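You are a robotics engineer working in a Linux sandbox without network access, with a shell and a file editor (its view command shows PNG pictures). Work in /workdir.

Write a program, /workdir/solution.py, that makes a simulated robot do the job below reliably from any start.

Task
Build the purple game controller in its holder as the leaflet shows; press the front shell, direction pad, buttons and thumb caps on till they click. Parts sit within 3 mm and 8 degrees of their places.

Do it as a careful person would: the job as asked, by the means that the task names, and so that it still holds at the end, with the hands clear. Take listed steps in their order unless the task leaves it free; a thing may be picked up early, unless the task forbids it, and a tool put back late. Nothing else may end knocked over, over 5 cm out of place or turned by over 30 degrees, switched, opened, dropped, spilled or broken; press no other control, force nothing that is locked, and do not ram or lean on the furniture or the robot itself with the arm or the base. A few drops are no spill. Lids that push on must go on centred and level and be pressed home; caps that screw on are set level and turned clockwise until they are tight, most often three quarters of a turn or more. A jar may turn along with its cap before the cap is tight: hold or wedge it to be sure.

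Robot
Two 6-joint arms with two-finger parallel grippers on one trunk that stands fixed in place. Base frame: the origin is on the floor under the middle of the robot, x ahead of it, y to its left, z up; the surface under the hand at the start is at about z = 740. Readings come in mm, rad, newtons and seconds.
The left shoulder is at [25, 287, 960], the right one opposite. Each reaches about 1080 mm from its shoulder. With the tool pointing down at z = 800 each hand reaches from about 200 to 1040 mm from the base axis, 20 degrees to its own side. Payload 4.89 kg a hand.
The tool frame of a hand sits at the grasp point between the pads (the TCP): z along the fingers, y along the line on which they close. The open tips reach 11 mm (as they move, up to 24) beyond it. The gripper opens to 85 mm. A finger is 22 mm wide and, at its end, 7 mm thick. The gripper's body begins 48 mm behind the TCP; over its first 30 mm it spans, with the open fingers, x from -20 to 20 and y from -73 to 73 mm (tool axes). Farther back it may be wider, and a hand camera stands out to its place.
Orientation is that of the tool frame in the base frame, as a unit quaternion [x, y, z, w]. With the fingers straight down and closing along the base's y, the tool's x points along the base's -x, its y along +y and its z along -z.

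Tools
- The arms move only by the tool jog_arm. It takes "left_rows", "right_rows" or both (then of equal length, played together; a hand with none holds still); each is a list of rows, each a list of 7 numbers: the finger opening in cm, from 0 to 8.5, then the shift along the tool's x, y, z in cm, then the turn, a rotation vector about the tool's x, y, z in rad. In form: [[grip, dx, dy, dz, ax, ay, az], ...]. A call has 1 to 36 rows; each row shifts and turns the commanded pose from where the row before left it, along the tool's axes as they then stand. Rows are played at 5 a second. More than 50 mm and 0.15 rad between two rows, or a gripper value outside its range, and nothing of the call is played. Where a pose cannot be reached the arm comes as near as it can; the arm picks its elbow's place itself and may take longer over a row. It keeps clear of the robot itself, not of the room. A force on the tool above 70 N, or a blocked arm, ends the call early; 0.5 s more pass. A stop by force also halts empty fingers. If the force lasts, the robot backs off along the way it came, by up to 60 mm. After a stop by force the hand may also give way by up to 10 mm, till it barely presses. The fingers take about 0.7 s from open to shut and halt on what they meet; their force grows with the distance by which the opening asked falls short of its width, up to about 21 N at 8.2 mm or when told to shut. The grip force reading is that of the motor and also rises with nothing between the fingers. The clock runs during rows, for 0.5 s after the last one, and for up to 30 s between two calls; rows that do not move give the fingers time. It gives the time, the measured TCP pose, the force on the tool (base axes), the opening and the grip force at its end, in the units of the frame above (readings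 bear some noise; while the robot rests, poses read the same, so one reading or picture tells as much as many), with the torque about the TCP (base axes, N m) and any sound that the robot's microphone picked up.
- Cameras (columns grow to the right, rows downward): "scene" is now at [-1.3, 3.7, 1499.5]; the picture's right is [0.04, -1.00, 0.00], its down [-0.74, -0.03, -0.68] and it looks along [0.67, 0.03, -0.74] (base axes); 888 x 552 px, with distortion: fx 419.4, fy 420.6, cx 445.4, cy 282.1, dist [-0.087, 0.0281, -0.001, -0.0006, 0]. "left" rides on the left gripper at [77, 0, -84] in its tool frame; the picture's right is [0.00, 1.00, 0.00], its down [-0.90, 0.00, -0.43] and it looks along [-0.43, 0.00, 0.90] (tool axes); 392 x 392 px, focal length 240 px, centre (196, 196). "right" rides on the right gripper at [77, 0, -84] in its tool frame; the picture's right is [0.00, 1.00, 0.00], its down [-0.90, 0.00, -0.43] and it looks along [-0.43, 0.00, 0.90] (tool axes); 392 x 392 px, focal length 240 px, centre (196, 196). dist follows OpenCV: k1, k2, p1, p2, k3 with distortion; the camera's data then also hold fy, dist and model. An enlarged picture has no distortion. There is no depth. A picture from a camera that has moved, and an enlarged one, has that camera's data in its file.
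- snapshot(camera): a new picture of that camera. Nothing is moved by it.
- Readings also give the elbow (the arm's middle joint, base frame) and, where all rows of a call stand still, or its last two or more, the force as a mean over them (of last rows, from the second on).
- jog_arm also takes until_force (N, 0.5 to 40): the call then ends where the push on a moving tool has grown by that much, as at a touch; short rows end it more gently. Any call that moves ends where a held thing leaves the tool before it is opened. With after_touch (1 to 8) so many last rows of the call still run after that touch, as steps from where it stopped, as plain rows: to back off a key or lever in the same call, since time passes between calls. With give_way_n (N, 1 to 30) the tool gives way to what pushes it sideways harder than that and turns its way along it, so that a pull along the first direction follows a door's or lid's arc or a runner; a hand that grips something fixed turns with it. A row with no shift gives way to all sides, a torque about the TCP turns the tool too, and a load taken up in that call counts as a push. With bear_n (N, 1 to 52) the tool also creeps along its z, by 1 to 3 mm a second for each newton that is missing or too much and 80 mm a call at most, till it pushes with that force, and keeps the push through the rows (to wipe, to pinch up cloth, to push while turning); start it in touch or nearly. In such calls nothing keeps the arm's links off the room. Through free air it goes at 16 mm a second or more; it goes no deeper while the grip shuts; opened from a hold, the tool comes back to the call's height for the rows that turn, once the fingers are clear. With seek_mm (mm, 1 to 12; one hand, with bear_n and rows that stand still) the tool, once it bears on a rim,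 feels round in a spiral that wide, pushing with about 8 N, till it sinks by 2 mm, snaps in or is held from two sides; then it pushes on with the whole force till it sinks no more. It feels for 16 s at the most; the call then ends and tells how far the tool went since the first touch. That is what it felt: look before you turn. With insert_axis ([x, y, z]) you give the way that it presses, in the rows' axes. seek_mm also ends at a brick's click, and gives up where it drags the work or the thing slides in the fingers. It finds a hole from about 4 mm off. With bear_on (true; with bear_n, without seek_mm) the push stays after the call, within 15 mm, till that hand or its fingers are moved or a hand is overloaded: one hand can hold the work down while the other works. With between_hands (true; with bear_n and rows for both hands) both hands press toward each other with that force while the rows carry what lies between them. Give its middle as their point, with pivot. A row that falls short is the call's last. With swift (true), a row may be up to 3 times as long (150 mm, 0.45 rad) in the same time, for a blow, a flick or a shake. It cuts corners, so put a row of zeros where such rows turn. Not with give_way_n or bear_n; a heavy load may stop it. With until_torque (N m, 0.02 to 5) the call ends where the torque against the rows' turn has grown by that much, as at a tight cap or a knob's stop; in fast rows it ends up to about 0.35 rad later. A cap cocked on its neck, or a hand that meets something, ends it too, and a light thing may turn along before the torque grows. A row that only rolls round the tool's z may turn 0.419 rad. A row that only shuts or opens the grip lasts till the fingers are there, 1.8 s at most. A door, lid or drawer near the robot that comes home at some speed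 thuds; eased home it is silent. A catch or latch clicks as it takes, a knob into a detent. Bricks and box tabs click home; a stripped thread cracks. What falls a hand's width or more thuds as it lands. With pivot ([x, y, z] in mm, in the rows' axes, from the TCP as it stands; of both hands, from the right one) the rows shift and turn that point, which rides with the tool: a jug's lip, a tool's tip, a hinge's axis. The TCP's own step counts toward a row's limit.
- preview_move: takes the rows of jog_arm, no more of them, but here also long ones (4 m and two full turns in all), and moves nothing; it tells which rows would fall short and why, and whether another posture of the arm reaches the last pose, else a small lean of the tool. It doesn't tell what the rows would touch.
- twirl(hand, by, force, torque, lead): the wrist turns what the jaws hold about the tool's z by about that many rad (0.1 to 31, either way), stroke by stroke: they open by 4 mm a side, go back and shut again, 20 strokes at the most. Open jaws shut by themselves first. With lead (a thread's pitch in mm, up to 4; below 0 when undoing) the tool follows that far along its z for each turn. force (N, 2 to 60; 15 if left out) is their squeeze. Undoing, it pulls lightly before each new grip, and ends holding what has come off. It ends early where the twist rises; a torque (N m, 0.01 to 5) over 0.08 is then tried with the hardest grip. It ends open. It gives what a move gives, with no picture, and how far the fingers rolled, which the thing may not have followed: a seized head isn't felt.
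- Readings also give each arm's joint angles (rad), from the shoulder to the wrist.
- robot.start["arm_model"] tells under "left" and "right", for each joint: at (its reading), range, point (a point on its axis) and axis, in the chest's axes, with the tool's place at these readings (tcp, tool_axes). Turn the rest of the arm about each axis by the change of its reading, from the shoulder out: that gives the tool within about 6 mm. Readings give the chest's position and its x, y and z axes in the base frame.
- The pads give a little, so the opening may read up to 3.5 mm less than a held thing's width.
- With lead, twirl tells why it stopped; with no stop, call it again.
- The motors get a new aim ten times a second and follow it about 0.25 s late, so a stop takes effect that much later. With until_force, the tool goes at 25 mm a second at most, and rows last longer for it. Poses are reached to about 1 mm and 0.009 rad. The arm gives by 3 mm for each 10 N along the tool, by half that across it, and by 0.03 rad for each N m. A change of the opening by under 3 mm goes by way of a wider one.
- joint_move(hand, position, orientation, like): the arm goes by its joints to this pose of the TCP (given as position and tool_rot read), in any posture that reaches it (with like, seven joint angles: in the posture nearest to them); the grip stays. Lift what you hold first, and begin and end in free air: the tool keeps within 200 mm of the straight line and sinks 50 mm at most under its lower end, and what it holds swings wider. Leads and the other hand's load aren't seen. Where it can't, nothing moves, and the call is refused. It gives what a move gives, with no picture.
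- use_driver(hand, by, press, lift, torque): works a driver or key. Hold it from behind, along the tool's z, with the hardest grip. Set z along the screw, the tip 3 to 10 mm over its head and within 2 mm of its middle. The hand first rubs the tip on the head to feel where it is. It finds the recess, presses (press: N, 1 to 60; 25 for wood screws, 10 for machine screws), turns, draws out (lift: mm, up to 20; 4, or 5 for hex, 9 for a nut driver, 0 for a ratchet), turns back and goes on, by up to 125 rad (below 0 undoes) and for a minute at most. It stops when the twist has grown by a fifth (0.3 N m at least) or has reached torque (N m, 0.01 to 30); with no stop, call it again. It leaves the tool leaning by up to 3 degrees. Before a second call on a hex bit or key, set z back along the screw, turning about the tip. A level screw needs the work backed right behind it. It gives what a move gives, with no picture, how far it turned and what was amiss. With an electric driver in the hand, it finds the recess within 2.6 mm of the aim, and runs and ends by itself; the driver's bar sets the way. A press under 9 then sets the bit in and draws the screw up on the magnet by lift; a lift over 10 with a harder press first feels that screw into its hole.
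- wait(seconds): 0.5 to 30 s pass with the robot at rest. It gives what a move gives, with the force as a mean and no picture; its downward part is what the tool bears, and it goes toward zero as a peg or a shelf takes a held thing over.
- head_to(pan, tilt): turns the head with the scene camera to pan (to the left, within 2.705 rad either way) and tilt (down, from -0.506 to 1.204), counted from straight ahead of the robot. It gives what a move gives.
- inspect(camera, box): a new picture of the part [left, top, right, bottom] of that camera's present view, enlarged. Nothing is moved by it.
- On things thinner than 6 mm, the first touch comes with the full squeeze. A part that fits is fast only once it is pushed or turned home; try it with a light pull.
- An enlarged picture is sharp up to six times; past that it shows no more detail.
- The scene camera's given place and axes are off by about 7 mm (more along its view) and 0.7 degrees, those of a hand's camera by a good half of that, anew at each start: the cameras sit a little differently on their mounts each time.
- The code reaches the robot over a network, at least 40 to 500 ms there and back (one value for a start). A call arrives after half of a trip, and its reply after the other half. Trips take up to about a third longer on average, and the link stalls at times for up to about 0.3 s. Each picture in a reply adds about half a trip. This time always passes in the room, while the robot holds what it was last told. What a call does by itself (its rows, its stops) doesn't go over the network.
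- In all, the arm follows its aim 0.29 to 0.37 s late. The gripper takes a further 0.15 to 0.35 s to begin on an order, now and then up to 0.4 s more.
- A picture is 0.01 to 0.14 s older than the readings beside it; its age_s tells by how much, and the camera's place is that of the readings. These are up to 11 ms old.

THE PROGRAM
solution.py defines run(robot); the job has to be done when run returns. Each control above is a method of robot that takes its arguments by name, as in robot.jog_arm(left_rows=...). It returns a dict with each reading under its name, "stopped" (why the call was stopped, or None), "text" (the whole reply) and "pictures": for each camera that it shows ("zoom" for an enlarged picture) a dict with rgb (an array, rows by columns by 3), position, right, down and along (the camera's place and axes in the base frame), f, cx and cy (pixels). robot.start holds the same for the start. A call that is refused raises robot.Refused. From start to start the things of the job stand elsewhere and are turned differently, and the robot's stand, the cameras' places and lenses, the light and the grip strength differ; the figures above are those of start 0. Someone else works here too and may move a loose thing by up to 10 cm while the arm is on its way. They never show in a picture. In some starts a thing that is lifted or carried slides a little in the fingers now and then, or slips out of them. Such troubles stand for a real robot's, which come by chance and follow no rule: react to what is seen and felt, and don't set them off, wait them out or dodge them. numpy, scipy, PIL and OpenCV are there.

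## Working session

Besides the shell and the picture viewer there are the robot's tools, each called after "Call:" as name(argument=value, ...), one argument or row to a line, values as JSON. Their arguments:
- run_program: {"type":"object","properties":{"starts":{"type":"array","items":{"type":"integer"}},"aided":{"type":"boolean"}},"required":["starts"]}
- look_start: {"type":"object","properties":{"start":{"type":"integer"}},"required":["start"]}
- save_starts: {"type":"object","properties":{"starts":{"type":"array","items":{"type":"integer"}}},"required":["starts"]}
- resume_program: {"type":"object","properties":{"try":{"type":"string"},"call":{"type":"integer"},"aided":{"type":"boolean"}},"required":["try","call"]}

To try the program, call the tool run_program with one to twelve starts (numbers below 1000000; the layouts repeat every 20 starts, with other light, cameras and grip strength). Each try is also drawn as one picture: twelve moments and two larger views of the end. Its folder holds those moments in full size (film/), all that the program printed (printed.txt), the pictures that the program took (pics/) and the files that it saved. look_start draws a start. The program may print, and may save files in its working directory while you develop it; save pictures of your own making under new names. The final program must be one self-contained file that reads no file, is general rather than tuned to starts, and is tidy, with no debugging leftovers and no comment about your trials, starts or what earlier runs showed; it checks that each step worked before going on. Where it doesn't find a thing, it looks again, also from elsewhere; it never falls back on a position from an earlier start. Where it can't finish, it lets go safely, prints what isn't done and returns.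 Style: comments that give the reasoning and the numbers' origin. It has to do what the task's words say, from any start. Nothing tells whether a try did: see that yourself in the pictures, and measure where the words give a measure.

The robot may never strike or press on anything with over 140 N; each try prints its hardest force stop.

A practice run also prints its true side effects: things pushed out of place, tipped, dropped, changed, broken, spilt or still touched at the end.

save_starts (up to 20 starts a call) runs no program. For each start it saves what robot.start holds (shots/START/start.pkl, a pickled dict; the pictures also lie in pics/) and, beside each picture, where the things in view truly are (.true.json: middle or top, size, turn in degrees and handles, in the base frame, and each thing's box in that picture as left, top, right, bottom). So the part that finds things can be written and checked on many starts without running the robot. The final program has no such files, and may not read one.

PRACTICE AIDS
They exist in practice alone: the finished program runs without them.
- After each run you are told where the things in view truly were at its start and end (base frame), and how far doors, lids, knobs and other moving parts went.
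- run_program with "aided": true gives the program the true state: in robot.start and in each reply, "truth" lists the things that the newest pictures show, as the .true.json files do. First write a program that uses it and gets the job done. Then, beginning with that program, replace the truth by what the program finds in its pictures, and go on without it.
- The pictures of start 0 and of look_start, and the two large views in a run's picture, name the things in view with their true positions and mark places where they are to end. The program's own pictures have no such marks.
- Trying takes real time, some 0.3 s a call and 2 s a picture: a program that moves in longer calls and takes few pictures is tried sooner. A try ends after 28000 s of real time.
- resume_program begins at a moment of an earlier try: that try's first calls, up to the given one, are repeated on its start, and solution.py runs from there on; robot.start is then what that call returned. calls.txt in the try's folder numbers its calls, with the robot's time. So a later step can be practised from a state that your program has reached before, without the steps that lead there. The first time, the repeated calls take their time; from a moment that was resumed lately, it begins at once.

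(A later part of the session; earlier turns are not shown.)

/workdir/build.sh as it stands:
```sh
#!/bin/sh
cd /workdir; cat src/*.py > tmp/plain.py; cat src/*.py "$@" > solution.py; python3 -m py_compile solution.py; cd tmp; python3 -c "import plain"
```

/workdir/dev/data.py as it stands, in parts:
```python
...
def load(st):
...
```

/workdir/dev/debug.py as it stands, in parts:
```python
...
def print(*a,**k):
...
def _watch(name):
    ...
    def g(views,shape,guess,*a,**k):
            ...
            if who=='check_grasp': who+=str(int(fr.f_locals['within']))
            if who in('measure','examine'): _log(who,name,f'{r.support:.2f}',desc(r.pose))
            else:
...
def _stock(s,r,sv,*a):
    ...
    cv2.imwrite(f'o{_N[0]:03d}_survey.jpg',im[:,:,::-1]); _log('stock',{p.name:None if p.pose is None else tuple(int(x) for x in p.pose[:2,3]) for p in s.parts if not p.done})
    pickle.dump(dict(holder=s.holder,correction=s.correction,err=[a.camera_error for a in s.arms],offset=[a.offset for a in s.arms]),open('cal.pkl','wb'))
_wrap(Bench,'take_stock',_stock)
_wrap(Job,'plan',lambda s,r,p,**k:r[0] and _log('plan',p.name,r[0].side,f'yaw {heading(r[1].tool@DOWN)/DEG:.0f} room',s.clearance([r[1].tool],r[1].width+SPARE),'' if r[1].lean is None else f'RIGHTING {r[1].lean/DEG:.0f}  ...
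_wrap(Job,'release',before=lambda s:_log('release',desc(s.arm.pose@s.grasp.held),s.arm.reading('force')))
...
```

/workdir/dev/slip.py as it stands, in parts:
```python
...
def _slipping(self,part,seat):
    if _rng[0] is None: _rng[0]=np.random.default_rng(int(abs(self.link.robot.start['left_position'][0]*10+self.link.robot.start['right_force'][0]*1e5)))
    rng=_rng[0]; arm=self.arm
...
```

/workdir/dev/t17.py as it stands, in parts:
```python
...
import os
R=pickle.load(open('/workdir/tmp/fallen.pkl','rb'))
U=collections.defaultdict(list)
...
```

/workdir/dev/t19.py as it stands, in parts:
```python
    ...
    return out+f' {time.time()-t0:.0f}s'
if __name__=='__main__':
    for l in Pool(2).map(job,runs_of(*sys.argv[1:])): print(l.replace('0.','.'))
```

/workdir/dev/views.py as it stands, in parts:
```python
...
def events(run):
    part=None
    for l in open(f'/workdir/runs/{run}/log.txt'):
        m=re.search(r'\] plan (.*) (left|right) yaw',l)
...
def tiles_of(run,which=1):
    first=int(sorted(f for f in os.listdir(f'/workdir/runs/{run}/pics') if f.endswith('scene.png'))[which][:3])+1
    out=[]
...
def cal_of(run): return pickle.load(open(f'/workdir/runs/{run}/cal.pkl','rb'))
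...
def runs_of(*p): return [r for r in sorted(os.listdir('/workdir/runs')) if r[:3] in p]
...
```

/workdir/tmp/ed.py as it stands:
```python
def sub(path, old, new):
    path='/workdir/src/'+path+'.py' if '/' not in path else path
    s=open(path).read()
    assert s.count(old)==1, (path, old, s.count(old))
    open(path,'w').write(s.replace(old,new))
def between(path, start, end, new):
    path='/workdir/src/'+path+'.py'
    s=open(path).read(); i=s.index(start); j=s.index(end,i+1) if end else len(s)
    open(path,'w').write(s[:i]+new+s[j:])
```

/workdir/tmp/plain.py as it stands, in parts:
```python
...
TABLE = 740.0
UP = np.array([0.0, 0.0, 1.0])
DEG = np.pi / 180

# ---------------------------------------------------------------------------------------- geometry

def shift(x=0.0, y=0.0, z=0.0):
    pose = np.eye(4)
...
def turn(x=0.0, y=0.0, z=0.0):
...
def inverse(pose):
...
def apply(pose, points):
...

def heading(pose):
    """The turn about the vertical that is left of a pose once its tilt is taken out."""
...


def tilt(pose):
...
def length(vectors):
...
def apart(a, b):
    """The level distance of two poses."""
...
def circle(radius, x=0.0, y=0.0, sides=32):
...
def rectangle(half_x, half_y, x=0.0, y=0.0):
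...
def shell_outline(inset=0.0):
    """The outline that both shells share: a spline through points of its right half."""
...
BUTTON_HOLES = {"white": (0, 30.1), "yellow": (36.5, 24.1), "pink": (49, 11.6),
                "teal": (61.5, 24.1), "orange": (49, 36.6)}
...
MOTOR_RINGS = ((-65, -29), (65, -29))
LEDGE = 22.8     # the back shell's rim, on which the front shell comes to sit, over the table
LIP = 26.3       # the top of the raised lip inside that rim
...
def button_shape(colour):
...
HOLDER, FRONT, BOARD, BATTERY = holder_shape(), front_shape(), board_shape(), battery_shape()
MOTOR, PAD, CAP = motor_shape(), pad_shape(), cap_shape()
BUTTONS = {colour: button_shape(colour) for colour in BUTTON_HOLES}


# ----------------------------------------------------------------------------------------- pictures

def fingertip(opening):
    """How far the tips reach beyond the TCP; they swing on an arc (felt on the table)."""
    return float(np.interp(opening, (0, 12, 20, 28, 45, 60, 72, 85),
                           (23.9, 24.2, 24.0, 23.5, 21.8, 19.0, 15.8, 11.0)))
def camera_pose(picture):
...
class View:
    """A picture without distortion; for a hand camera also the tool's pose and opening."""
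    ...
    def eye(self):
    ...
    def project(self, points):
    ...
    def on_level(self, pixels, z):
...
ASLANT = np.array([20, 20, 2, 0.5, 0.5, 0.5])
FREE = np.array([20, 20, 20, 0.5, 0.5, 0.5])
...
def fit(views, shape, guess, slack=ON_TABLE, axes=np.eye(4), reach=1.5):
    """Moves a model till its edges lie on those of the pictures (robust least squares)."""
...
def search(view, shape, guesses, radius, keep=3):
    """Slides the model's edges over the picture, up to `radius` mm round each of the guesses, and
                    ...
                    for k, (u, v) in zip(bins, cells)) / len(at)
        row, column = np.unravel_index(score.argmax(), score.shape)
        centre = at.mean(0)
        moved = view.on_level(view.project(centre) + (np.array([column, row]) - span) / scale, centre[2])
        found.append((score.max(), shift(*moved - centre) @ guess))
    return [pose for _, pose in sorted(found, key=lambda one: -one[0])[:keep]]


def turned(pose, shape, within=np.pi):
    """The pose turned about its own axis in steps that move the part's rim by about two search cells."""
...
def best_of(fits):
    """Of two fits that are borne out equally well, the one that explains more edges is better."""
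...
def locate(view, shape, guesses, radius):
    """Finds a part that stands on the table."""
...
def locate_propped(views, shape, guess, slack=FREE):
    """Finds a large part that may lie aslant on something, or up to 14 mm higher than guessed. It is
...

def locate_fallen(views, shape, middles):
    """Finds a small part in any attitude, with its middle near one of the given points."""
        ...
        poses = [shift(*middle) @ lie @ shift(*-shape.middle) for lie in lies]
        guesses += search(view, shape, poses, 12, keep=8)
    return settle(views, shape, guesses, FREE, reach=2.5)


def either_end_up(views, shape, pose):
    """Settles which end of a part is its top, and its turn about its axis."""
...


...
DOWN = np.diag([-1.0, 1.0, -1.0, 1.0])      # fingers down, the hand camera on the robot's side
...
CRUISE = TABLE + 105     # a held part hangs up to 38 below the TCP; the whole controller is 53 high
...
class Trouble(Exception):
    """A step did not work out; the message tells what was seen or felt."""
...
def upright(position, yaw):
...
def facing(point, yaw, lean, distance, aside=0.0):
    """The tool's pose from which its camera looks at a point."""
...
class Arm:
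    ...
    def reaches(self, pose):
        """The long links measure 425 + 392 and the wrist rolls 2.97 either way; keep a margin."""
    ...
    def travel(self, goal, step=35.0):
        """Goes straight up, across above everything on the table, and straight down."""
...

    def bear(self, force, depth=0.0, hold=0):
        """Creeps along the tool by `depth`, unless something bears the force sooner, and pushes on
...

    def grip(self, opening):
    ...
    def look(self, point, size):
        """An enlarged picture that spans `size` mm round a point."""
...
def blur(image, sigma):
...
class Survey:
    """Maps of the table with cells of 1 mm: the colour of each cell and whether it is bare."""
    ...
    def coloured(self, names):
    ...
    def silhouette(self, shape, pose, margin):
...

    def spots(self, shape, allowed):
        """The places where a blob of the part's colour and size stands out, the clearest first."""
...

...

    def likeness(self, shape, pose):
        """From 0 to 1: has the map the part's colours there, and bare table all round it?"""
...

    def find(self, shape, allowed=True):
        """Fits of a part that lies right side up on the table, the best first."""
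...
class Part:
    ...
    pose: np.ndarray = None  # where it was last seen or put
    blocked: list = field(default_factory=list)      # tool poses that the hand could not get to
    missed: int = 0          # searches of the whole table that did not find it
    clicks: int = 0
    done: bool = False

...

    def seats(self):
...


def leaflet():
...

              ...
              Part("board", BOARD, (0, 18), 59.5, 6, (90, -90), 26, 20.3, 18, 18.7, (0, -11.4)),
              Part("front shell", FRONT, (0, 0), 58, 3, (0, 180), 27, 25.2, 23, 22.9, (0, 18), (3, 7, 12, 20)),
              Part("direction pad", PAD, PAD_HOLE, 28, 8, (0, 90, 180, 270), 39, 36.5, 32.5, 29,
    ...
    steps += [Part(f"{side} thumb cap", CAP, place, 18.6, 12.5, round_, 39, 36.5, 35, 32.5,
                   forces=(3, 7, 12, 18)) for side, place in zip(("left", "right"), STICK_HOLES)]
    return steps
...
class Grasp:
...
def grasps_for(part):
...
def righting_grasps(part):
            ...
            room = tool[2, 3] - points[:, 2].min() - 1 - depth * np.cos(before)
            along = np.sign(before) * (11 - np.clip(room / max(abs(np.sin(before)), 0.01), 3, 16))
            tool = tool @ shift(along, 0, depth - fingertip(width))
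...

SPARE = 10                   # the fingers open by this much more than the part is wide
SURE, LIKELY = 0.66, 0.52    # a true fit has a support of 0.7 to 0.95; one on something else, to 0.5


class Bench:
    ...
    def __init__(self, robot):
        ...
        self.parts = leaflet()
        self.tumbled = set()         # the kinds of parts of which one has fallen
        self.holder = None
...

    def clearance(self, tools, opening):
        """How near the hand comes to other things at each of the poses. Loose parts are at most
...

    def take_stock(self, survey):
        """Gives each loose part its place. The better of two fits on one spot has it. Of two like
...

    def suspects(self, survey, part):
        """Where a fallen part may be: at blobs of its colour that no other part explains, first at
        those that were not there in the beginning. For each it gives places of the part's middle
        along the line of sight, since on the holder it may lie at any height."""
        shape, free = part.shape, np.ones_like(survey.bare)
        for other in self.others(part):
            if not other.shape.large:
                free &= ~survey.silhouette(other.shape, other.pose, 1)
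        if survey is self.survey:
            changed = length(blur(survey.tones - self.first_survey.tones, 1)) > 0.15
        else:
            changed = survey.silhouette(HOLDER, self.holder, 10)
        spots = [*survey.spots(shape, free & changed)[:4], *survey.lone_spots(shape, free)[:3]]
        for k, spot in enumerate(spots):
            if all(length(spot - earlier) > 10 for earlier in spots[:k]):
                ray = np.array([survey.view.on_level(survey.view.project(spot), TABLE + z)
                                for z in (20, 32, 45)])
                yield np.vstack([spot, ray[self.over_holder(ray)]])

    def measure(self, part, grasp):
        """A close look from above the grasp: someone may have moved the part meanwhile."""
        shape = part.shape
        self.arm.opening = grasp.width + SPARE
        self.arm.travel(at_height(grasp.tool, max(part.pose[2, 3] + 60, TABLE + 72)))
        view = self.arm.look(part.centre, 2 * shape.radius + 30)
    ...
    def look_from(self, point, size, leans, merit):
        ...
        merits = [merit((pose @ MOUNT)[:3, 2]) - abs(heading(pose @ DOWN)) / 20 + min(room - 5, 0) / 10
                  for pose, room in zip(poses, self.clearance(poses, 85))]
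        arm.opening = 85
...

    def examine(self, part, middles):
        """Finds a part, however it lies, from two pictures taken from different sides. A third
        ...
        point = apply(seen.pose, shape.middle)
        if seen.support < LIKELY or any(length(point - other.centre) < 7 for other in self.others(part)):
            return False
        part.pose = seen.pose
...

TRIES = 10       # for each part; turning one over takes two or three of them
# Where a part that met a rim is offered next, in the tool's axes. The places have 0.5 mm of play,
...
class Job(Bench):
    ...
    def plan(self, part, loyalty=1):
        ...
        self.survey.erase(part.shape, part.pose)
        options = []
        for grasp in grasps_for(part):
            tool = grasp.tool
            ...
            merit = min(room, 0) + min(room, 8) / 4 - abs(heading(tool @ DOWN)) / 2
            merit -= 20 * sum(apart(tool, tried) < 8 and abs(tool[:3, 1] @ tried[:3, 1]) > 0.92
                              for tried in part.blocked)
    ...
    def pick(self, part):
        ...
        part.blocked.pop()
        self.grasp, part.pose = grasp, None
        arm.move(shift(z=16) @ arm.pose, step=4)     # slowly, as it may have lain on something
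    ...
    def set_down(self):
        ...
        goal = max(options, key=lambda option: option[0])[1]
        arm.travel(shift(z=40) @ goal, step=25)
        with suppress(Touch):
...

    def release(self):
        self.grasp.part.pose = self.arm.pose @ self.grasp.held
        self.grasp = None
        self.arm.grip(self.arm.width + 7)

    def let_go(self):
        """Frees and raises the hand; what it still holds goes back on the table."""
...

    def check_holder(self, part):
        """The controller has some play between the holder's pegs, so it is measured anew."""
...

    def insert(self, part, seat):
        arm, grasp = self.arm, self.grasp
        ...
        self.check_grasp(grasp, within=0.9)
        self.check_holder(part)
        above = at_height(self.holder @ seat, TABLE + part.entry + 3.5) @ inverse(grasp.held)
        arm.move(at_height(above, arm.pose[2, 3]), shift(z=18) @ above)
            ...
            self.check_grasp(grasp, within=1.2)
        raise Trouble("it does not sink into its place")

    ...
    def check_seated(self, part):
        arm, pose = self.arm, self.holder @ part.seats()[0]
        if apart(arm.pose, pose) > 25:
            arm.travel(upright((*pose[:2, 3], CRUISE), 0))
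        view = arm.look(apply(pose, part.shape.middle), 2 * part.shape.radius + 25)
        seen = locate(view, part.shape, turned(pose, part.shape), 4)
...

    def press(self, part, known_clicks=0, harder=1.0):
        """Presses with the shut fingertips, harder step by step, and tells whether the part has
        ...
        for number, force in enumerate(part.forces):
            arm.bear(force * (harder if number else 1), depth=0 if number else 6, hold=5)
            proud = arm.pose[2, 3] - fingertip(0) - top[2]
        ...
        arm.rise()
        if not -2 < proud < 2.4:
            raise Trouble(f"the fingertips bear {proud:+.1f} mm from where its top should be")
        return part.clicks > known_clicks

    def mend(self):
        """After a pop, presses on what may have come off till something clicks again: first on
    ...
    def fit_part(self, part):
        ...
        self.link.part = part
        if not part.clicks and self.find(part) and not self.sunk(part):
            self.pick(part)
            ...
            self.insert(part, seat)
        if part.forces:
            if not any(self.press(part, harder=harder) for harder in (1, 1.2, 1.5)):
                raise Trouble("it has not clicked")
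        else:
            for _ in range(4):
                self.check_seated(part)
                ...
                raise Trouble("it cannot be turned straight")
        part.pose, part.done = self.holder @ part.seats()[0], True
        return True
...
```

```bash
cd /workdir && python3 - <<'E'
import sys; sys.path.insert(0,'/workdir/tmp')
from ed import *
# shapes
sub('b_shapes' if False else 'a_base','''def heading(pose):''','''def heading(pose):''')
sub('b_shapes','''BUTTONS = {colour: button_shape(colour) for colour in BUTTON_HOLES}
''','''BUTTONS = {colour: button_shape(colour) for colour in BUTTON_HOLES}
REVERSIBLE = (PAD, *BUTTONS.values())      # their two ends differ only by half a mm of bevel
# How high the empty back shell stands: (outline, height, the wall's thickness or FILLED).
HOLDER_WALLS = ([(HOLDER.outline, 5, cv2.FILLED), (shell_outline(), 8, cv2.FILLED),
                 (rectangle(24, 16, 0, 18), 13, 3), (shell_outline(2), LIP, 5)]
                + [(circle(3.7, x, y), 21, cv2.FILLED) for x in (-48, 48) for y in (5, 31)]
                + [(circle(12.7, *at), 21, 2) for at in MOTOR_RINGS])
''')
between('c_vision','def either_end_up','\n\n# ---------' if False else None,'''def end_for_end(pose, shape):
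    return pose @ shift(z=shape.height) @ turn(x=np.pi)


def either_end_up(views, shape, pose):
    """Settles which end of a part is its top, and its turn about its axis."""
    return best_of(fit(views, shape, guess, FREE) for end in (pose, end_for_end(pose, shape))
                   for view in views for guess in search(view, shape, turned(end, shape), 2))


''')
sub('g_parts','''    blocked: list''','''    top: tuple = (0, 0, 1)   # where its top pointed then
    blocked: list''')
sub('g_parts','''    clicks: int = 0
''','''    felt: bool = False       # the fingertips have borne on it in its place
    clicks: int = 0
''')
between('g_parts','''            along = np.sign(before)''',None,'''            corner = np.sign(before) * (11 - np.clip(room / max(abs(np.sin(before)), 0.01), 3, 16))
            for along in [corner] if before else (0, -6.5, 6.5):     # off centre to pass neighbours
                held = inverse(tool @ shift(along, 0, depth - fingertip(width))) @ part.pose
                gain = tilt(part.pose) - tilt(DOWN @ turn(y=after) @ held)
                if width < 70 and gain > 0.8 * abs(after - before) - 0.01:
                    yield Grasp(part, held, width, after)


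def hand_outline(opening):
    """Points on the outside of the hand, in the tool frame: pads, ribs, knuckles, body, camera."""
    tip, half = fingertip(opening), opening / 2
    corners = np.array([(11, half, tip), (11, half + 7, tip), (11, half + 14, tip - 8),
                        (11, half + 14, tip - 34), (19, half + 28, tip - 38), (20, 73, -48),
                        (20, 73, -75), (60, 40, -85), (60, 40, -120)])
    levels = np.vstack([corners] + [between(a, b, 9) for a, b in zip(corners, corners[1:])])
    points = [(x * k, y * side, z) for x, y, z in levels for k in (-1, -0.5, 0, 0.5, 1) for side in (-1, 1)]
    return np.array(points + [(100, y, -80) for y in (-20, 0, 20)])


''')
between('h_bench','    def clearance(','    def take_stock','''    def relief(self):
        """How high the work in the holder stands, in cells of 1 mm round its middle. All walls are
        made 1.5 mm thicker and given a slope of 4 to 1, so that being near one counts too."""
        walls = HOLDER_WALLS + [(part.shape.outline + part.place, part.seated + part.shape.height, cv2.FILLED)
                                for part in self.parts if part.done]
        heights = np.zeros((140, 200), np.float32)
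        for outline, height, thickness in sorted(walls, key=lambda wall: wall[1]):
            cv2.drawContours(heights, [np.int32(outline + (100, 70))], 0, height, thickness)
        cone = -4 * np.maximum(np.hypot(*np.mgrid[-10:11, -10:11]) - 1.5, 0)
        return ndimage.grey_dilation(heights, structure=cone)

    def clearance(self, tools, openings):
        """How near the hand comes to other things at each of the poses. Loose parts are at most
        26 high; tall things are taken to rise as the leaflets lean, by 1.7 mm a mm."""
        points = np.array([apply(tool, hand_outline(opening))[:HAND_POINTS] for tool, opening in zip(tools, openings)])
        heights = points[..., 2] - TABLE
        rooms = self.survey.room(points) + np.maximum(heights - 26, 0) / 1.7
        over = self.over_holder(points)
        columns, rows = np.int32(apply(inverse(self.holder), points[over])[:, :2] + (100, 70)).T
        rooms[over] = heights[over] - self.relief()[rows, columns] + 2
        return rooms.min(1)

''')
sub('h_bench','[:HAND_POINTS]','')
sub('g_parts','''    levels = np.vstack([corners] + [between(a, b, 9) for a, b in zip(corners, corners[1:])])
''','''    levels = np.vstack([np.linspace(a, b, 3, endpoint=False) for a, b in zip(corners, corners[1:])])
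''')
sub('h_bench','self.clearance(poses, 85)','self.clearance(poses, [85] * len(poses))')
between('h_bench','    def examine(',None,'''    def look_round(self, shape, middles):
        """Finds a part, however it lies, from two pictures taken from different sides. A third
        one, as square to its axis as can be, shows which end is the top."""
        point = np.mean(middles, axis=0)
        size = 2 * shape.radius + 35 + length(middles[-1] - middles[0])
        first = self.look_from(point, size, [0], lambda sight: -abs(sight[1] + 0.28))
        second = self.look_from(point, size, [0], lambda sight: min(length(sight - first.camera[:3, 2]), 0.55))
        views = [first, second]
        if shape.large:
            flat = best_of(locate(first, shape, turned(shift(*middle - shape.middle), shape), 45)
                           for middle in middles)
            seen = locate_propped(views, shape, flat.pose)
        else:
            seen = locate_fallen(views, shape, middles)
            if seen.support > DOUBTFUL:
                axis, point = seen.pose[:3, 2], apply(seen.pose, shape.middle)
                views.append(self.look_from(point, 2 * shape.radius + 25, [0, -25],
                                            lambda sight: -abs(sight @ axis) - sight[2] / 5))
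                seen = either_end_up(views, shape, seen.pose)
        return seen

    def examine(self, part, middles):
        """Looks for a part with its middle near one of these points; tells whether it is there."""
        shape, point = part.shape, np.mean(middles, axis=0)
        arms = [arm for arm in self.arms if arm.reaches(facing(point, 0, 0, 175))]
        if not arms:
            return False
        self.use(max(arms, key=lambda arm: arm.sign * point[1] + 150 * (arm is self.arm)))
        seen = self.look_round(shape, middles)
        if DOUBTFUL < seen.support < SURE:           # it may have rolled between the pictures
            seen = self.look_round(shape, [apply(seen.pose, shape.middle)])
        pose, point = seen.pose, apply(seen.pose, shape.middle)
        if seen.support < LIKELY or any(length(point - other.centre) < 7 for other in self.others(part)
                                        if other.shape.large == shape.large == False):
            return False
        if shape in REVERSIBLE and pose[:3, 2] @ part.top < -0.7:    # here memory is the better guide
            pose = end_for_end(pose, shape)
        if tilt(pose) < 5 * DEG and not shape.large:
            pose = shift(*point - shape.middle) @ turn(z=heading(pose))
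        part.pose, part.top = pose, pose[:3, 2]
        return True


''')
sub('h_bench','''any(length(point - other.centre) < 7 for other in self.others(part)
                                        if other.shape.large == shape.large == False):''','''any(length(point - other.centre) < 7
                                        for other in self.others(part) if not other.shape.large):''')
sub('h_bench','''SURE, LIKELY = 0.66, 0.52    # a true fit has a support of 0.7 to 0.95; one on something else, to 0.5
''','''# A true fit has a support of 0.7 to 0.95, less if the part is half hidden; one on something else, up to 0.45.
SURE, LIKELY, DOUBTFUL = 0.66, 0.52, 0.43
''')
sub('h_bench','SPARE = 10                   #','SPARE = 10       #')
sub('h_bench',"self.tumbled = set()         # the kinds of parts of which one has fallen","self.tumbled = set()         # the kinds of parts of which one may not be right side up")

between('i_job','        options = []\n        for grasp in grasps_for','            merit -= 20','''        grasps, options = grasps_for(part), []
        rooms = self.clearance([grasp.tool for grasp in grasps], [grasp.width + SPARE for grasp in grasps])
        for grasp, room in zip(grasps, rooms):
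            tool = grasp.tool
            merit = 2 * min(room - 2, 0) + min(room, 8) / 4 - abs(heading(tool @ DOWN)) / 2
            merit -= abs(apply(grasp.held, part.shape.middle)[0]) / 4 * (grasp.lean == 0)
''')
between('i_job','        options = []\n        for k, yaw in itertools','        arm.travel(shift(z=40)','''        choices = list(itertools.product(np.argsort(-merits)[:12], np.arange(-180, 180, 15) * DEG))
        tools = [shift(*spots[k]) @ turn(z=yaw) @ leaning for k, yaw in choices]
        rooms = self.clearance(tools, [grasp.width + SPARE] * len(tools))
        keyed = grasp.lean is None and shape.period > np.pi
        goal = tools[np.argmax([100 * arm.reaches(tool) + merits[k] / 4 + min(room, 15) - abs(yaw)
                                - 3 * keyed * abs(heading(inverse(self.holder) @ tool @ grasp.held))
                                for (k, yaw), tool, room in zip(choices, tools, rooms)])]
''')
between('i_job','    def release(','        self.arm.grip(self.arm.width + 7)','''    def release(self):
        part, pose = self.grasp.part, self.arm.pose @ self.grasp.held
        if self.grasp.lean is not None:
            self.tumbled.add(part.shape)
        part.pose, part.top, self.grasp = pose, pose[:3, 2], None
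''')
sub('i_job','self.grasp, part.pose = grasp, None','self.grasp, part.pose, part.felt = grasp, None, False')
between('i_job','    def check_holder(','    def insert(','''    def check_holder(self, point=LEDGE * UP, size=200):
        """The controller has some play between the holder's pegs, so it is measured anew. A large
        part in the fingers hides too much of it; then the last measure stands."""
        shape, raised = (FRONT, self.front.seats()[0]) if self.front.done else (HOLDER, np.eye(4))
        view, pose = self.arm.look(apply(self.holder, point), size), self.holder @ raised
        seen = fit([view], shape, pose, np.array([1, 1, 1e-3, 1e-5, 1e-5, 0.005]), reach=2)
        if seen.support < SURE:      # something may have pushed it
            pushed = locate(view, shape, turned(pose, shape, 9 * DEG), 7)
            seen = pushed if pushed.support > seen.support + 0.1 else seen
        if seen.support > DOUBTFUL:
            self.holder = seen.pose @ inverse(raised)

''')
sub('i_job','''        self.check_holder(part)
''','''        if self.front.done:
            self.check_holder((*part.place, part.entry), 90)
        else:
            self.check_holder()
''')
sub('i_job','''        raise Trouble("it does not sink into its place")''','''        self.tumbled.add(part.shape)
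        self.set_down()
        arm.travel(upright((*self.holder[:2, 3], CRUISE), 0))
        self.check_holder()
        raise Trouble("it does not sink into its place")''')
sub('i_job','''        arm, pose = self.arm, self.holder @ part.seats()[0]
        if apart(arm.pose, pose) > 25:
            arm.travel(upright((*pose[:2, 3], CRUISE), 0))
''','''        arm, seat = self.arm, part.seats()[0]
        if apart(arm.pose, self.holder @ seat) > 25:
            arm.travel(upright((*(self.holder @ seat)[:2, 3], CRUISE), 0))
        self.check_holder()
        pose = self.holder @ seat
''')
sub('i_job','def press(self, part, known_clicks=0, harder=1.0):','def press(self, part, known_clicks=0):')
sub('i_job','force * (harder if number else 1), depth','force, depth')
sub('i_job','''        if not -2 < proud < 2.4:
''','''        part.felt = -2 < proud < 2.4
        if not part.felt:
''')
sub('i_job','if not part.clicks and self.find(part)','if not (part.clicks or part.felt) and self.find(part)')
between('i_job','''        if part.forces:
            if not any(self.press''','        part.pose, part.done =','''        if part.forces:
            self.press_home(part)
        else:
            self.lay_straight(part)
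''')
sub('i_job','''    def mend(self):''','''    def press_home(self, part):
        """Upside down, the pad or a button sinks in just as well but never clicks; it is taken out."""
        if not self.press(part):
            if part.shape in REVERSIBLE and not self.link.pops:
                part.pose = end_for_end(self.holder @ part.seats()[0], part.shape)
                self.pick(part)
                self.set_down()
            raise Trouble("it has not clicked")

    def mend(self):''')
sub('i_job','''    def press(self, part''','''    def lay_straight(self, part):
        for _ in range(4):
            self.check_seated(part)
            if abs(self.askew(part)) < 4.5 * DEG or part.shape is not MOTOR:
                return
            self.straighten(part)
        raise Trouble("it cannot be turned straight")

    def press(self, part''')
sub('i_job','TRIES = 10       # for each part; turning one over takes two or three of them','TRIES = 16       # for each part; turning one over takes two or three of them')
sub('g_parts','(3, 7, 12, 20)','(3, 7, 12, 20, 30)')
sub('g_parts','forces=(3, 7, 12, 18))','forces=(3, 7, 12, 18, 26))')
sub('/workdir/dev/debug.py','s.clearance([r[1].tool],r[1].width+SPARE)','s.clearance([r[1].tool],[r[1].width+SPARE])')
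sub('/workdir/dev/debug.py',"            if who in('measure','examine')","            who=who.replace('look_round','examine')\n            if who in('measure','examine')")
E
./build.sh dev/debug.py dev/slip.py
cat > dev/t20.py <<'E'
# rank of the true place among the suspects, over all injected slips
from views import *
from multiprocessing import Pool
def tilesets(run):
    fs=sorted(f for f in os.listdir(f'/workdir/runs/{run}/pics') if f.endswith('.json') and 'true' not in f); fs.sort(key=lambda f:int(f.split('_')[0])); out=[]
    for i,f in enumerate(fs):
        if 'scene' in f:
            T=[]
            for g in fs[i+1:i+10]:
                j=json.load(open(f'/workdir/runs/{run}/pics/{g}'))
                if 'zoom' in g and j['position'][2]>1400: T.append((g,j))
            if len(T)==9: out.append([View(cv2.imread(f'/workdir/runs/{run}/pics/{g[:-4]}png')[:,:,::-1].copy(),camera_pose(j),j['f'],(j['cx'],j['cy'])) for g,j in T])
    return out
def job(run):
    TS=tilesets(run); c=cal_of(run); res=[]; k=0; done=[]; name=None
    b=Bench.__new__(Bench); b.holder=c['holder']; b.first_survey=Survey(TS[0],c['correction']); b.parts=leaflet(); b.take_stock(b.first_survey); b.survey=b.first_survey
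    for l in open(f'/workdir/runs/{run}/log.txt'):
        m=re.search(r'>>> (.*?): (.*)',l)
        if m: name=m.group(1); done+=[name]*(m.group(2)=='done')
        if 'TRUTH survey' in l:
            k+=1
            if name in done or k>=len(TS): continue
            for p in b.parts:
                if p.name in done: p.done=True; p.pose=b.holder@p.seats()[0]
            part=[p for p in b.parts if p.name==name][0]; T=[np.array(t[0]) for t in eval(l[l.index('survey')+7:])]
            sv=b.survey=Survey(TS[k],c['correction']); b.take_stock(sv)
            T=[t for t in T if all(length(t-o.centre)>7 for o in b.others(part) if o.shape is part.shape)]
            if not T: res.append(f'{name}:unseen'); continue
            S=list(b.suspects(sv,part)); d=[min(length(s-t).min() for t in T) for s in S]
            hit=[i for i,x in enumerate(d) if x<max(12,part.shape.radius/2)]
            st='-' if part.pose is None else 'S' if min(length(part.centre-t) for t in T)<10 else 'x'
            res.append(f"{name.split()[-1]}:{st}{(hit[0],round(d[hit[0]])) if hit else 'MISS'}/{len(S)}")
    return run+' '+' '.join(res)
if __name__=='__main__':
    for r in Pool(2).imap(job,runs_of(*sys.argv[1:])): print(r)
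E
cd dev; python3 t20.py 020
```

```text
020_start57 pad:S(0, 2)/6 button:S(0, 2)/3 button:-(0, 1)/1
020_start59 motor:xMISS/7 motor:xMISS/7 motor:xMISS/7
020_start60 battery:-(0, 8)/1 board:S(0, 6)/1 shell:-(0, 32)/3 button:S(0, 2)/1 button:-(0, 6)/2 button:S(0, 1)/1 cap:S(0, 9)/3
020_start62 battery:S(0, 3)/1 board:-(0, 22)/1 button:S(0, 1)/1 button:-(0, 6)/1 cap:S(0, 10)/3 cap:SMISS/3
020_start65 motor:x(1, 4)/6 battery:S(0, 5)/1 shell:S(0, 45)/6 button:S(0, 3)/3 button:-(0, 4)/1 button:-(0, 8)/1 cap:S(0, 7)/3
020_start70 motor:x(0, 6)/4 button:S(0, 4)/6 button:-(0, 7)/1
```

```bash
cd /workdir && python3 - <<'E'
import sys; sys.path.insert(0,'/workdir/tmp')
from ed import *
sub('h_bench','''            changed = length(blur(survey.tones - self.first_survey.tones, 1)) > 0.15
''','''            changed = length(blur(survey.tones - self.first_survey.tones, 1)) > 0.13
            changed = blur(changed, 3) > 0.7         # a thing that was only nudged leaves thin fringes
''')
E
./build.sh dev/debug.py dev/slip.py; cd dev; python3 t20.py 020; python3 - <<'E'
from t20 import *
ims=[]
for run,k,c0 in (('020_start59',1,(700,-130)),('020_start65',1,None),('020_start70',1,None)):
    TS=tilesets(run); c=cal_of(run); a=Survey(TS[0],c['correction']); b=Survey(TS[k],c['correction'])
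    d=length(blur(b.tones-a.tones,1)); ch=blur(d>.13,3)>.7
    im=cv2.resize(b.view.rgb,None,fx=.5,fy=.5,interpolation=cv2.INTER_AREA).astype('u1')[:,:,::-1]
    m=np.dstack([d>.13,ch,ch&b.coloured('grey black white table')]).astype('u1')*255
    ims.append(np.hstack([im[200:560,200:780],m[200:560,200:780]]))
cv2.imwrite('/workdir/tmp/m.png',np.vstack(ims))
E
```

```text
020_start57 pad:S(0, 5)/6 button:S(0, 2)/3 button:-(0, 1)/1
020_start59 motor:xMISS/7 motor:xMISS/7 motor:xMISS/7
020_start60 battery:-(0, 8)/1 board:S(0, 5)/1 shell:-(0, 9)/4 button:S(0, 2)/1 button:-(0, 6)/2 button:S(0, 1)/1 cap:S(0, 8)/3
020_start62 battery:S(0, 3)/1 board:-(0, 22)/1 button:S(0, 1)/1 button:-(0, 6)/1 cap:S(0, 9)/3 cap:S(0, 8)/3
020_start65 motor:xMISS/4 battery:S(0, 5)/1 shell:SMISS/6 button:S(0, 1)/3 button:-(0, 4)/1 button:-(0, 8)/1 cap:S(0, 8)/3
020_start70 motor:x(0, 7)/3 button:S(0, 2)/5 button:-(0, 7)/1
```

View /workdir/tmp/m.png

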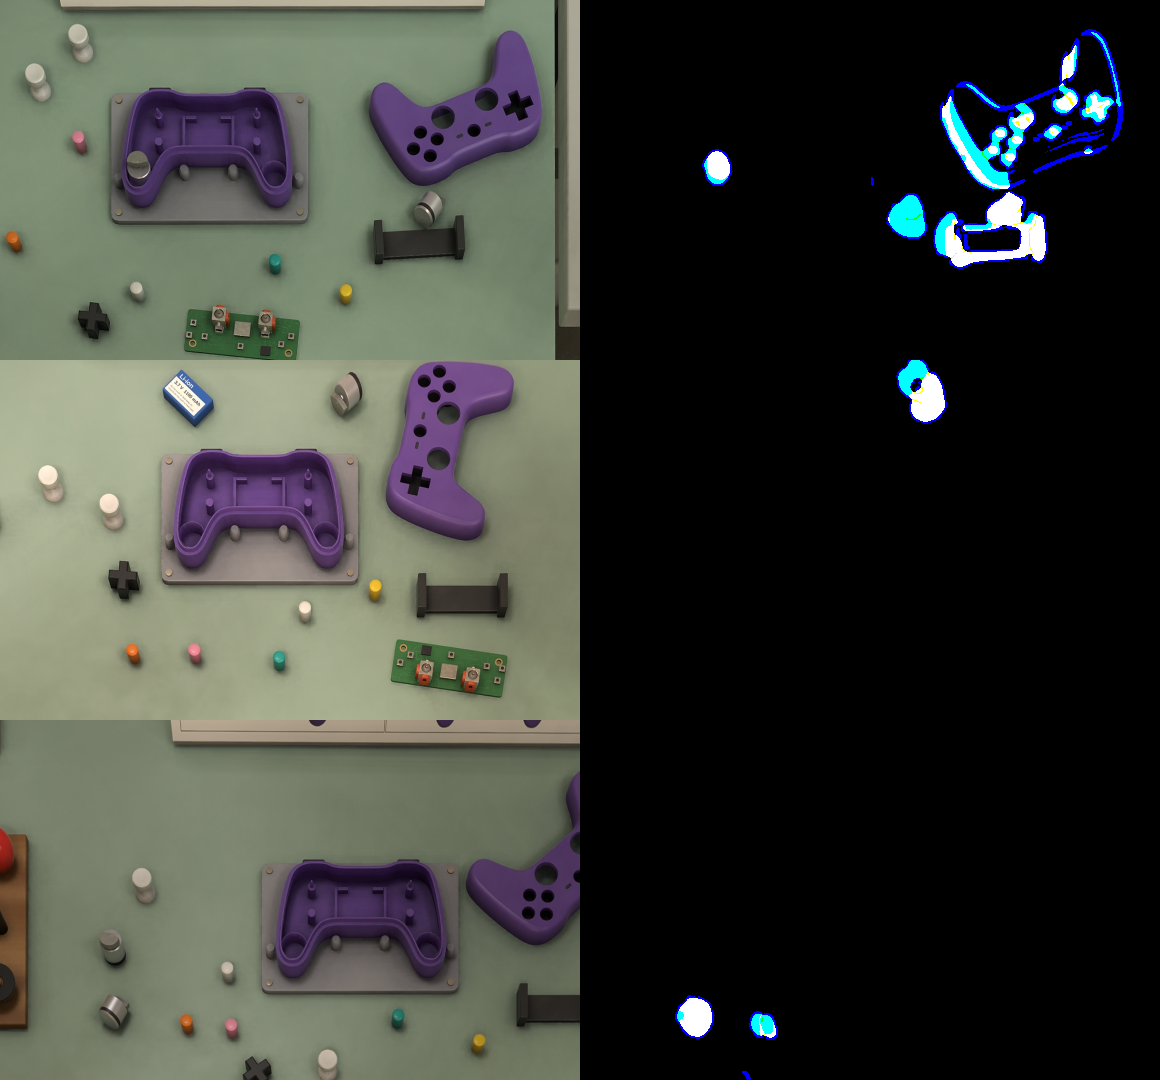

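```bash
cd /workdir && python3 - <<'E'
import sys; sys.path.insert(0,'/workdir/tmp')
from ed import *
between('f_survey','    def spots(','    def likeness','''    def peaks(self, score, shape, spacing, least):
        """The places of a part's middle at which the score peaks, the highest first."""
        peaks = (score == ndimage.maximum_filter(score, int(spacing))) & (score > least)
        rows, columns = np.nonzero(np.pad(peaks[5:-5, 5:-5], 5))
        best = np.argsort(-score[rows, columns])
        return self.view.on_level(2 * np.c_[columns[best], rows[best]], TABLE + shape.height / 2)

    def spots(self, shape, allowed):
        """The places where there is much of the part's colour."""
        size = min(0.55 * shape.radius, 25)
        return self.peaks(blur(self.coloured(shape.patches[0][0]) & allowed, size), shape, 3 * size, 0.12)

    def lone_spots(self, shape, allowed):
        """The places where a blob of the part's colour and size stands out next to bare table,
        unlike the drawings on a leaflet and the things on other furniture."""
        mask, size = self.coloured(shape.patches[0][0]) & allowed, min(0.7 * shape.radius, 25)
        mask = cv2.morphologyEx(np.uint8(mask), cv2.MORPH_CLOSE, np.ones((int(shape.height) | 1, 1)))
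        score = blur(mask, size) - 1.25 * blur(mask, 2 * size)       # a straight border gives none
        spots = self.peaks(score, shape, 3 * size, 0.04)
        return spots[self.room(spots) > -0.7 * shape.radius - 10]

''')
between('h_bench','    def suspects(','    def measure','''    def suspects(self, survey, part):
        """Where a fallen part may be: at blobs of its colour that no other part explains, that are
        new or lie alone, first at those most like it in shape. For each it gives places of the
        part's middle along the line of sight, since on the holder it may lie at any height."""
        shape, free = part.shape, np.ones_like(survey.bare)
        for other in self.others(part):
            if not other.shape.large:
                free &= ~survey.silhouette(other.shape, other.pose, 1)
        if survey is self.survey:
            new = length(blur(survey.tones - self.first_survey.tones, 1)) > 0.13
            new = blur(new, 2.5) > 0.7               # a thing that was only nudged leaves thin fringes
        else:
            new = survey.silhouette(HOLDER, self.holder, 10)
        spots = [*survey.spots(shape, free & new)[:10], *survey.lone_spots(shape, free)[:4]]
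        if not shape.large:
            fits = sorted((locate_fallen([survey.view], shape, [spot], ASLANT) for spot in spots),
                          key=lambda one: -one.support)
            spots = [apply(one.pose, shape.middle) for one in fits if one.support]
        spots = [spot for k, spot in enumerate(spots) if all(length(spot - other) > 9 for other in spots[:k])]
        for spot in spots[:4 + 5 * part.missed]:
            ray = np.array([survey.view.on_level(survey.view.project(spot), TABLE + z) for z in (20, 32, 45)])
            yield np.vstack([spot, ray[self.over_holder(ray)]])

''')
sub('c_vision','def locate_fallen(views, shape, middles):','def locate_fallen(views, shape, middles, slack=FREE):')
sub('c_vision','guesses, FREE, reach=2.5)','guesses, slack, reach=2.5)')
E
./build.sh dev/debug.py dev/slip.py; cd dev; time python3 t20.py 020
```

```text
020_start57 pad:S(0, 1)/4 button:S(0, 1)/2 button:-(0, 1)/1
020_start59 motor:xMISS/4 motor:xMISS/4 motor:xMISS/4
020_start60 battery:-(0, 7)/1 board:S(0, 10)/2 shell:-(0, 19)/4 button:S(0, 1)/1 button:-(0, 6)/2 button:S(0, 1)/1 cap:S(0, 1)/4
020_start62 battery:S(0, 1)/1 board:-(0, 24)/1 button:S(0, 1)/1 button:-(0, 2)/1 cap:S(0, 2)/4 cap:S(0, 1)/4
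020_start65 motor:x(0, 4)/4 battery:S(0, 1)/1 shell:S(0, 37)/4 button:S(0, 1)/4 button:-(0, 2)/1 button:-(0, 7)/1 cap:S(0, 1)/4
020_start70 motor:x(1, 6)/4 button:S(0, 1)/4 button:-(0, 7)/1
real	1m38.790s
user	3m5.748s
sys	0m7.538s
```

```bash
cd /workdir/dev; cat > t21.py <<'E'
from t20 import *
for run,k in (('020_start59',1),('020_start70',1)):
    TS=tilesets(run); c=cal_of(run); a=Survey(TS[0],c['correction']); b=Survey(TS[k],c['correction'])
    d=length(blur(b.tones-a.tones,1)); ch=blur(d>.13,2.5)>.7
    for s in [*b.spots(MOTOR,ch)[:12],*b.lone_spots(MOTOR,True)[:5]]:
        t=time.time(); f=locate_fallen([b.view],MOTOR,[s],ASLANT)
        print(s.round(),f'{f.support:.2f}',f.count,apply(f.pose,MOTOR.middle).round(),round(tilt(f.pose)/DEG),f'{(b.coloured(MOTOR.patches[0][0])&ch)[b.silhouette(MOTOR,f.pose,0)].mean():.2f} {time.time()-t:.1f}s')
E
python3 t21.py
```

```text
[ 381. -374.  752.] 0.18 80 [ 385. -377.  752.] 142 1.00 0.7s
[ 381. -389.  752.] 0.20 87 [ 385. -388.  752.] 132 1.00 0.7s
[ 381. -388.  752.] 0.23 84 [ 384. -377.  752.] 144 1.00 0.7s
[ 381. -387.  752.] 0.28 82 [ 385. -377.  752.] 144 1.00 0.7s
[ 381. -386.  752.] 0.21 82 [ 385. -377.  752.] 142 1.00 0.7s
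[ 381. -385.  752.] 0.27 82 [ 385. -377.  752.] 144 1.00 0.7s
[ 381. -384.  752.] 0.27 82 [ 385. -377.  752.] 144 1.00 0.7s
[ 381. -383.  752.] 0.18 96 [ 385. -387.  752.] 132 1.00 0.7s
[ 381. -382.  752.] 0.17 93 [ 385. -387.  752.] 131 1.00 0.7s
[ 381. -381.  752.] 0.17 89 [ 385. -388.  752.] 132 1.00 0.7s
[ 381. -380.  752.] 0.14 168 [ 379. -379.  752.] 134 1.00 0.7s
[ 381. -379.  752.] 0.18 87 [ 385. -388.  752.] 131 1.00 0.7s
[558. 172. 752.] 0.49 162 [559. 166. 752.] 33 0.00 0.7s
[555. -33. 752.] 0.40 166 [555. -31. 752.] 29 0.00 0.7s
[584.  36. 752.] 0.59 76 [582.  35. 752.] 142 0.00 0.7s
[606. 291. 752.] 0.43 167 [610. 289. 752.] 42 0.00 0.7s
[762. 268. 752.] 0.72 66 [762. 266. 752.] 134 0.00 0.8s
[554. 191. 752.] 0.59 105 [558. 187. 752.] 134 0.94 0.7s
[538. 119. 752.] 0.46 153 [546. 117. 752.] 35 0.18 0.8s
[637. 442. 752.] 0.34 171 [653. 442. 752.] 46 0.00 0.7s
[ 524. -166.  752.] 0.63 78 [ 527. -170.  752.] 145 0.00 0.7s
[544. 121. 752.] 0.46 158 [546. 117. 752.] 35 0.18 0.7s
[503. -19. 752.] 0.55 141 [506. -18. 752.] 176 0.00 0.7s
[540.  76. 752.] 0.45 154 [541.  80. 752.] 33 0.00 0.8s
[676. 162. 752.] 0.73 70 [686. 164. 752.] 136 0.00 0.7s
```

```bash
cd /workdir && python3 - <<'E'
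import sys; sys.path.insert(0,'/workdir/tmp')
from ed import *
sub('c_vision','def locate_fallen(views, shape, middles, slack=FREE):','def locate_fallen(views, shape, middles):')
sub('c_vision','guesses, slack, reach=2.5)','guesses, FREE, reach=2.5)')
between('h_bench','        spots = [*survey.spots(shape, free & new)','            ray =','''        count = 1 + part.missed
        spots = [*survey.spots(shape, free & new)[:6 * count], *survey.lone_spots(shape, free)[:2 * count]]
        for spot in (spot for k, spot in enumerate(spots) if all(length(spot - other) > 9 for other in spots[:k])):
''')
sub('h_bench','''that no other part explains, that are
        new or lie alone, first at those most like it in shape. For each it gives places of the
        part's middle along the line of sight, since on the holder it may lie at any height."""''','''that no other part explains, first at
        those that were not there in the beginning. For each it gives places of the part's middle
        along the line of sight, since on the holder it may lie at any height."""''')
between('f_survey','    def spots(','    def lone_spots','''    def spots(self, shape, allowed):
        """The places on the table where there is much of the part's colour."""
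        mask, size = self.coloured(shape.patches[0][0]) & self.top & allowed, min(0.6 * shape.radius, 30)
        return self.peaks(blur(mask, size) - blur(mask, 2 * size) / 2, shape, 3 * size, 0.07)

''')
sub('f_survey','''argmax()

    def cells''','''argmax()
        hull = cv2.convexHull(cv2.findNonZero(np.uint8(self.bare)))
        self.top = cv2.fillConvexPoly(np.zeros_like(gaps), hull, 1) > 0

    def cells''')
E
./build.sh dev/debug.py dev/slip.py; cd dev; time python3 t20.py 020
```

```text
020_start57 pad:S(0, 5)/7 button:S(0, 2)/3 button:-(0, 2)/1
020_start59 motor:x(0, 6)/8 motor:x(0, 5)/8 motor:x(0, 6)/8
020_start60 battery:-(0, 9)/1 board:S(0, 9)/2 shell:-(0, 19)/3 button:S(0, 2)/1 button:-(0, 6)/2 button:S(0, 1)/1 cap:S(0, 8)/2
020_start62 battery:S(0, 3)/1 board:-(0, 21)/1 button:S(0, 1)/1 button:-(0, 6)/1 cap:S(0, 9)/2 cap:SMISS/2
020_start65 motor:xMISS/3 battery:S(0, 7)/1 shell:S(0, 36)/4 button:S(0, 2)/2 button:-(0, 4)/1 button:-(0, 9)/1 cap:S(0, 8)/2
020_start70 motor:x(0, 8)/3 button:S(0, 2)/5 button:-(0, 7)/1
real	1m8.429s
user	2m4.011s
sys	0m6.281s
```

```bash
cd /workdir/dev; grep TRUTH ../runs/020_start65/log.txt | head -1; grep stock ../runs/020_start65/log.txt | head -2 | cut -c1-100;  grep TRUTH ../runs/020_start62/log.txt | tail -1; cat > t21.py <<'E'
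from t20 import *
for run,k,sh in (('020_start65',1,MOTOR),('020_start62',6,CAP)):
    TS=tilesets(run); c=cal_of(run); a=Survey(TS[0],c['correction']); b=Survey(TS[k],c['correction'])
    d=length(blur(b.tones-a.tones,1)); ch=blur(d>.13,2.5)>.7
    print(b.spots(sh,ch)[:8].round().tolist(),b.lone_spots(sh,True)[:5].round().tolist(),[(f.pose[:2,3].round(),round(f.support,2)) for f in b.find(sh)[:4]])
E
python3 t21.py
```

```text
[61 87.1] TRUTH survey [([696.0, 321.0, 752.0], 116.0, 0), ([816.0, -36.0, 751.0], 43.0, 90)]
[38 54.9] stock {'left motor': (831, -26), 'right motor': (695, 320), 'battery': (816, 121), 'board'
[60 87.1] stock {'left motor': (804, -37), 'right motor': (695, 320), 'battery': (816, 121), 'board'
[639 1055.1] TRUTH survey [([703.0, 73.0, 782.0], 92.0, 0), ([690.0, 171.0, 749.0], -77.0, 90)]
[[803.0, -37.0, 752.0]] [[548.0, 29.0, 752.0], [554.0, 173.0, 752.0], [553.0, 112.0, 752.0], [730.0, 257.0, 752.0], [690.0, 194.0, 752.0]] [(array([696., 321.]), np.float64(0.82)), (array([726., 256.]), np.float64(0.45)), (array([699., 195.]), np.float64(0.43)), (array([805., -37.]), np.float64(0.36))]
[[744.0, 78.0, 750.0], [760.0, 53.0, 750.0], [703.0, 174.0, 750.0]] [[700.0, 173.0, 750.0], [882.0, 423.0, 750.0], [865.0, -129.0, 750.0], [960.0, 416.0, 750.0], [879.0, 272.0, 750.0]] [(array([690., 172.]), np.float64(0.43)), (array([ 869., -130.]), np.float64(0.25)), (array([887., 423.]), np.float64(0.21)), (array([883., 263.]), np.float64(0.17))]
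```

```bash
cd /workdir && python3 - <<'E'
import sys; sys.path.insert(0,'/workdir/tmp')
from ed import *
sub('c_vision','poses, 12, keep=8)','poses, 17, keep=8)')
sub('h_bench','size = 2 * shape.radius + 35 +','size = 2 * shape.radius + 45 +')
sub('/workdir/dev/t20.py','max(12,','max(16,')
E
./build.sh dev/debug.py dev/slip.py
```

```text
(no output)
```

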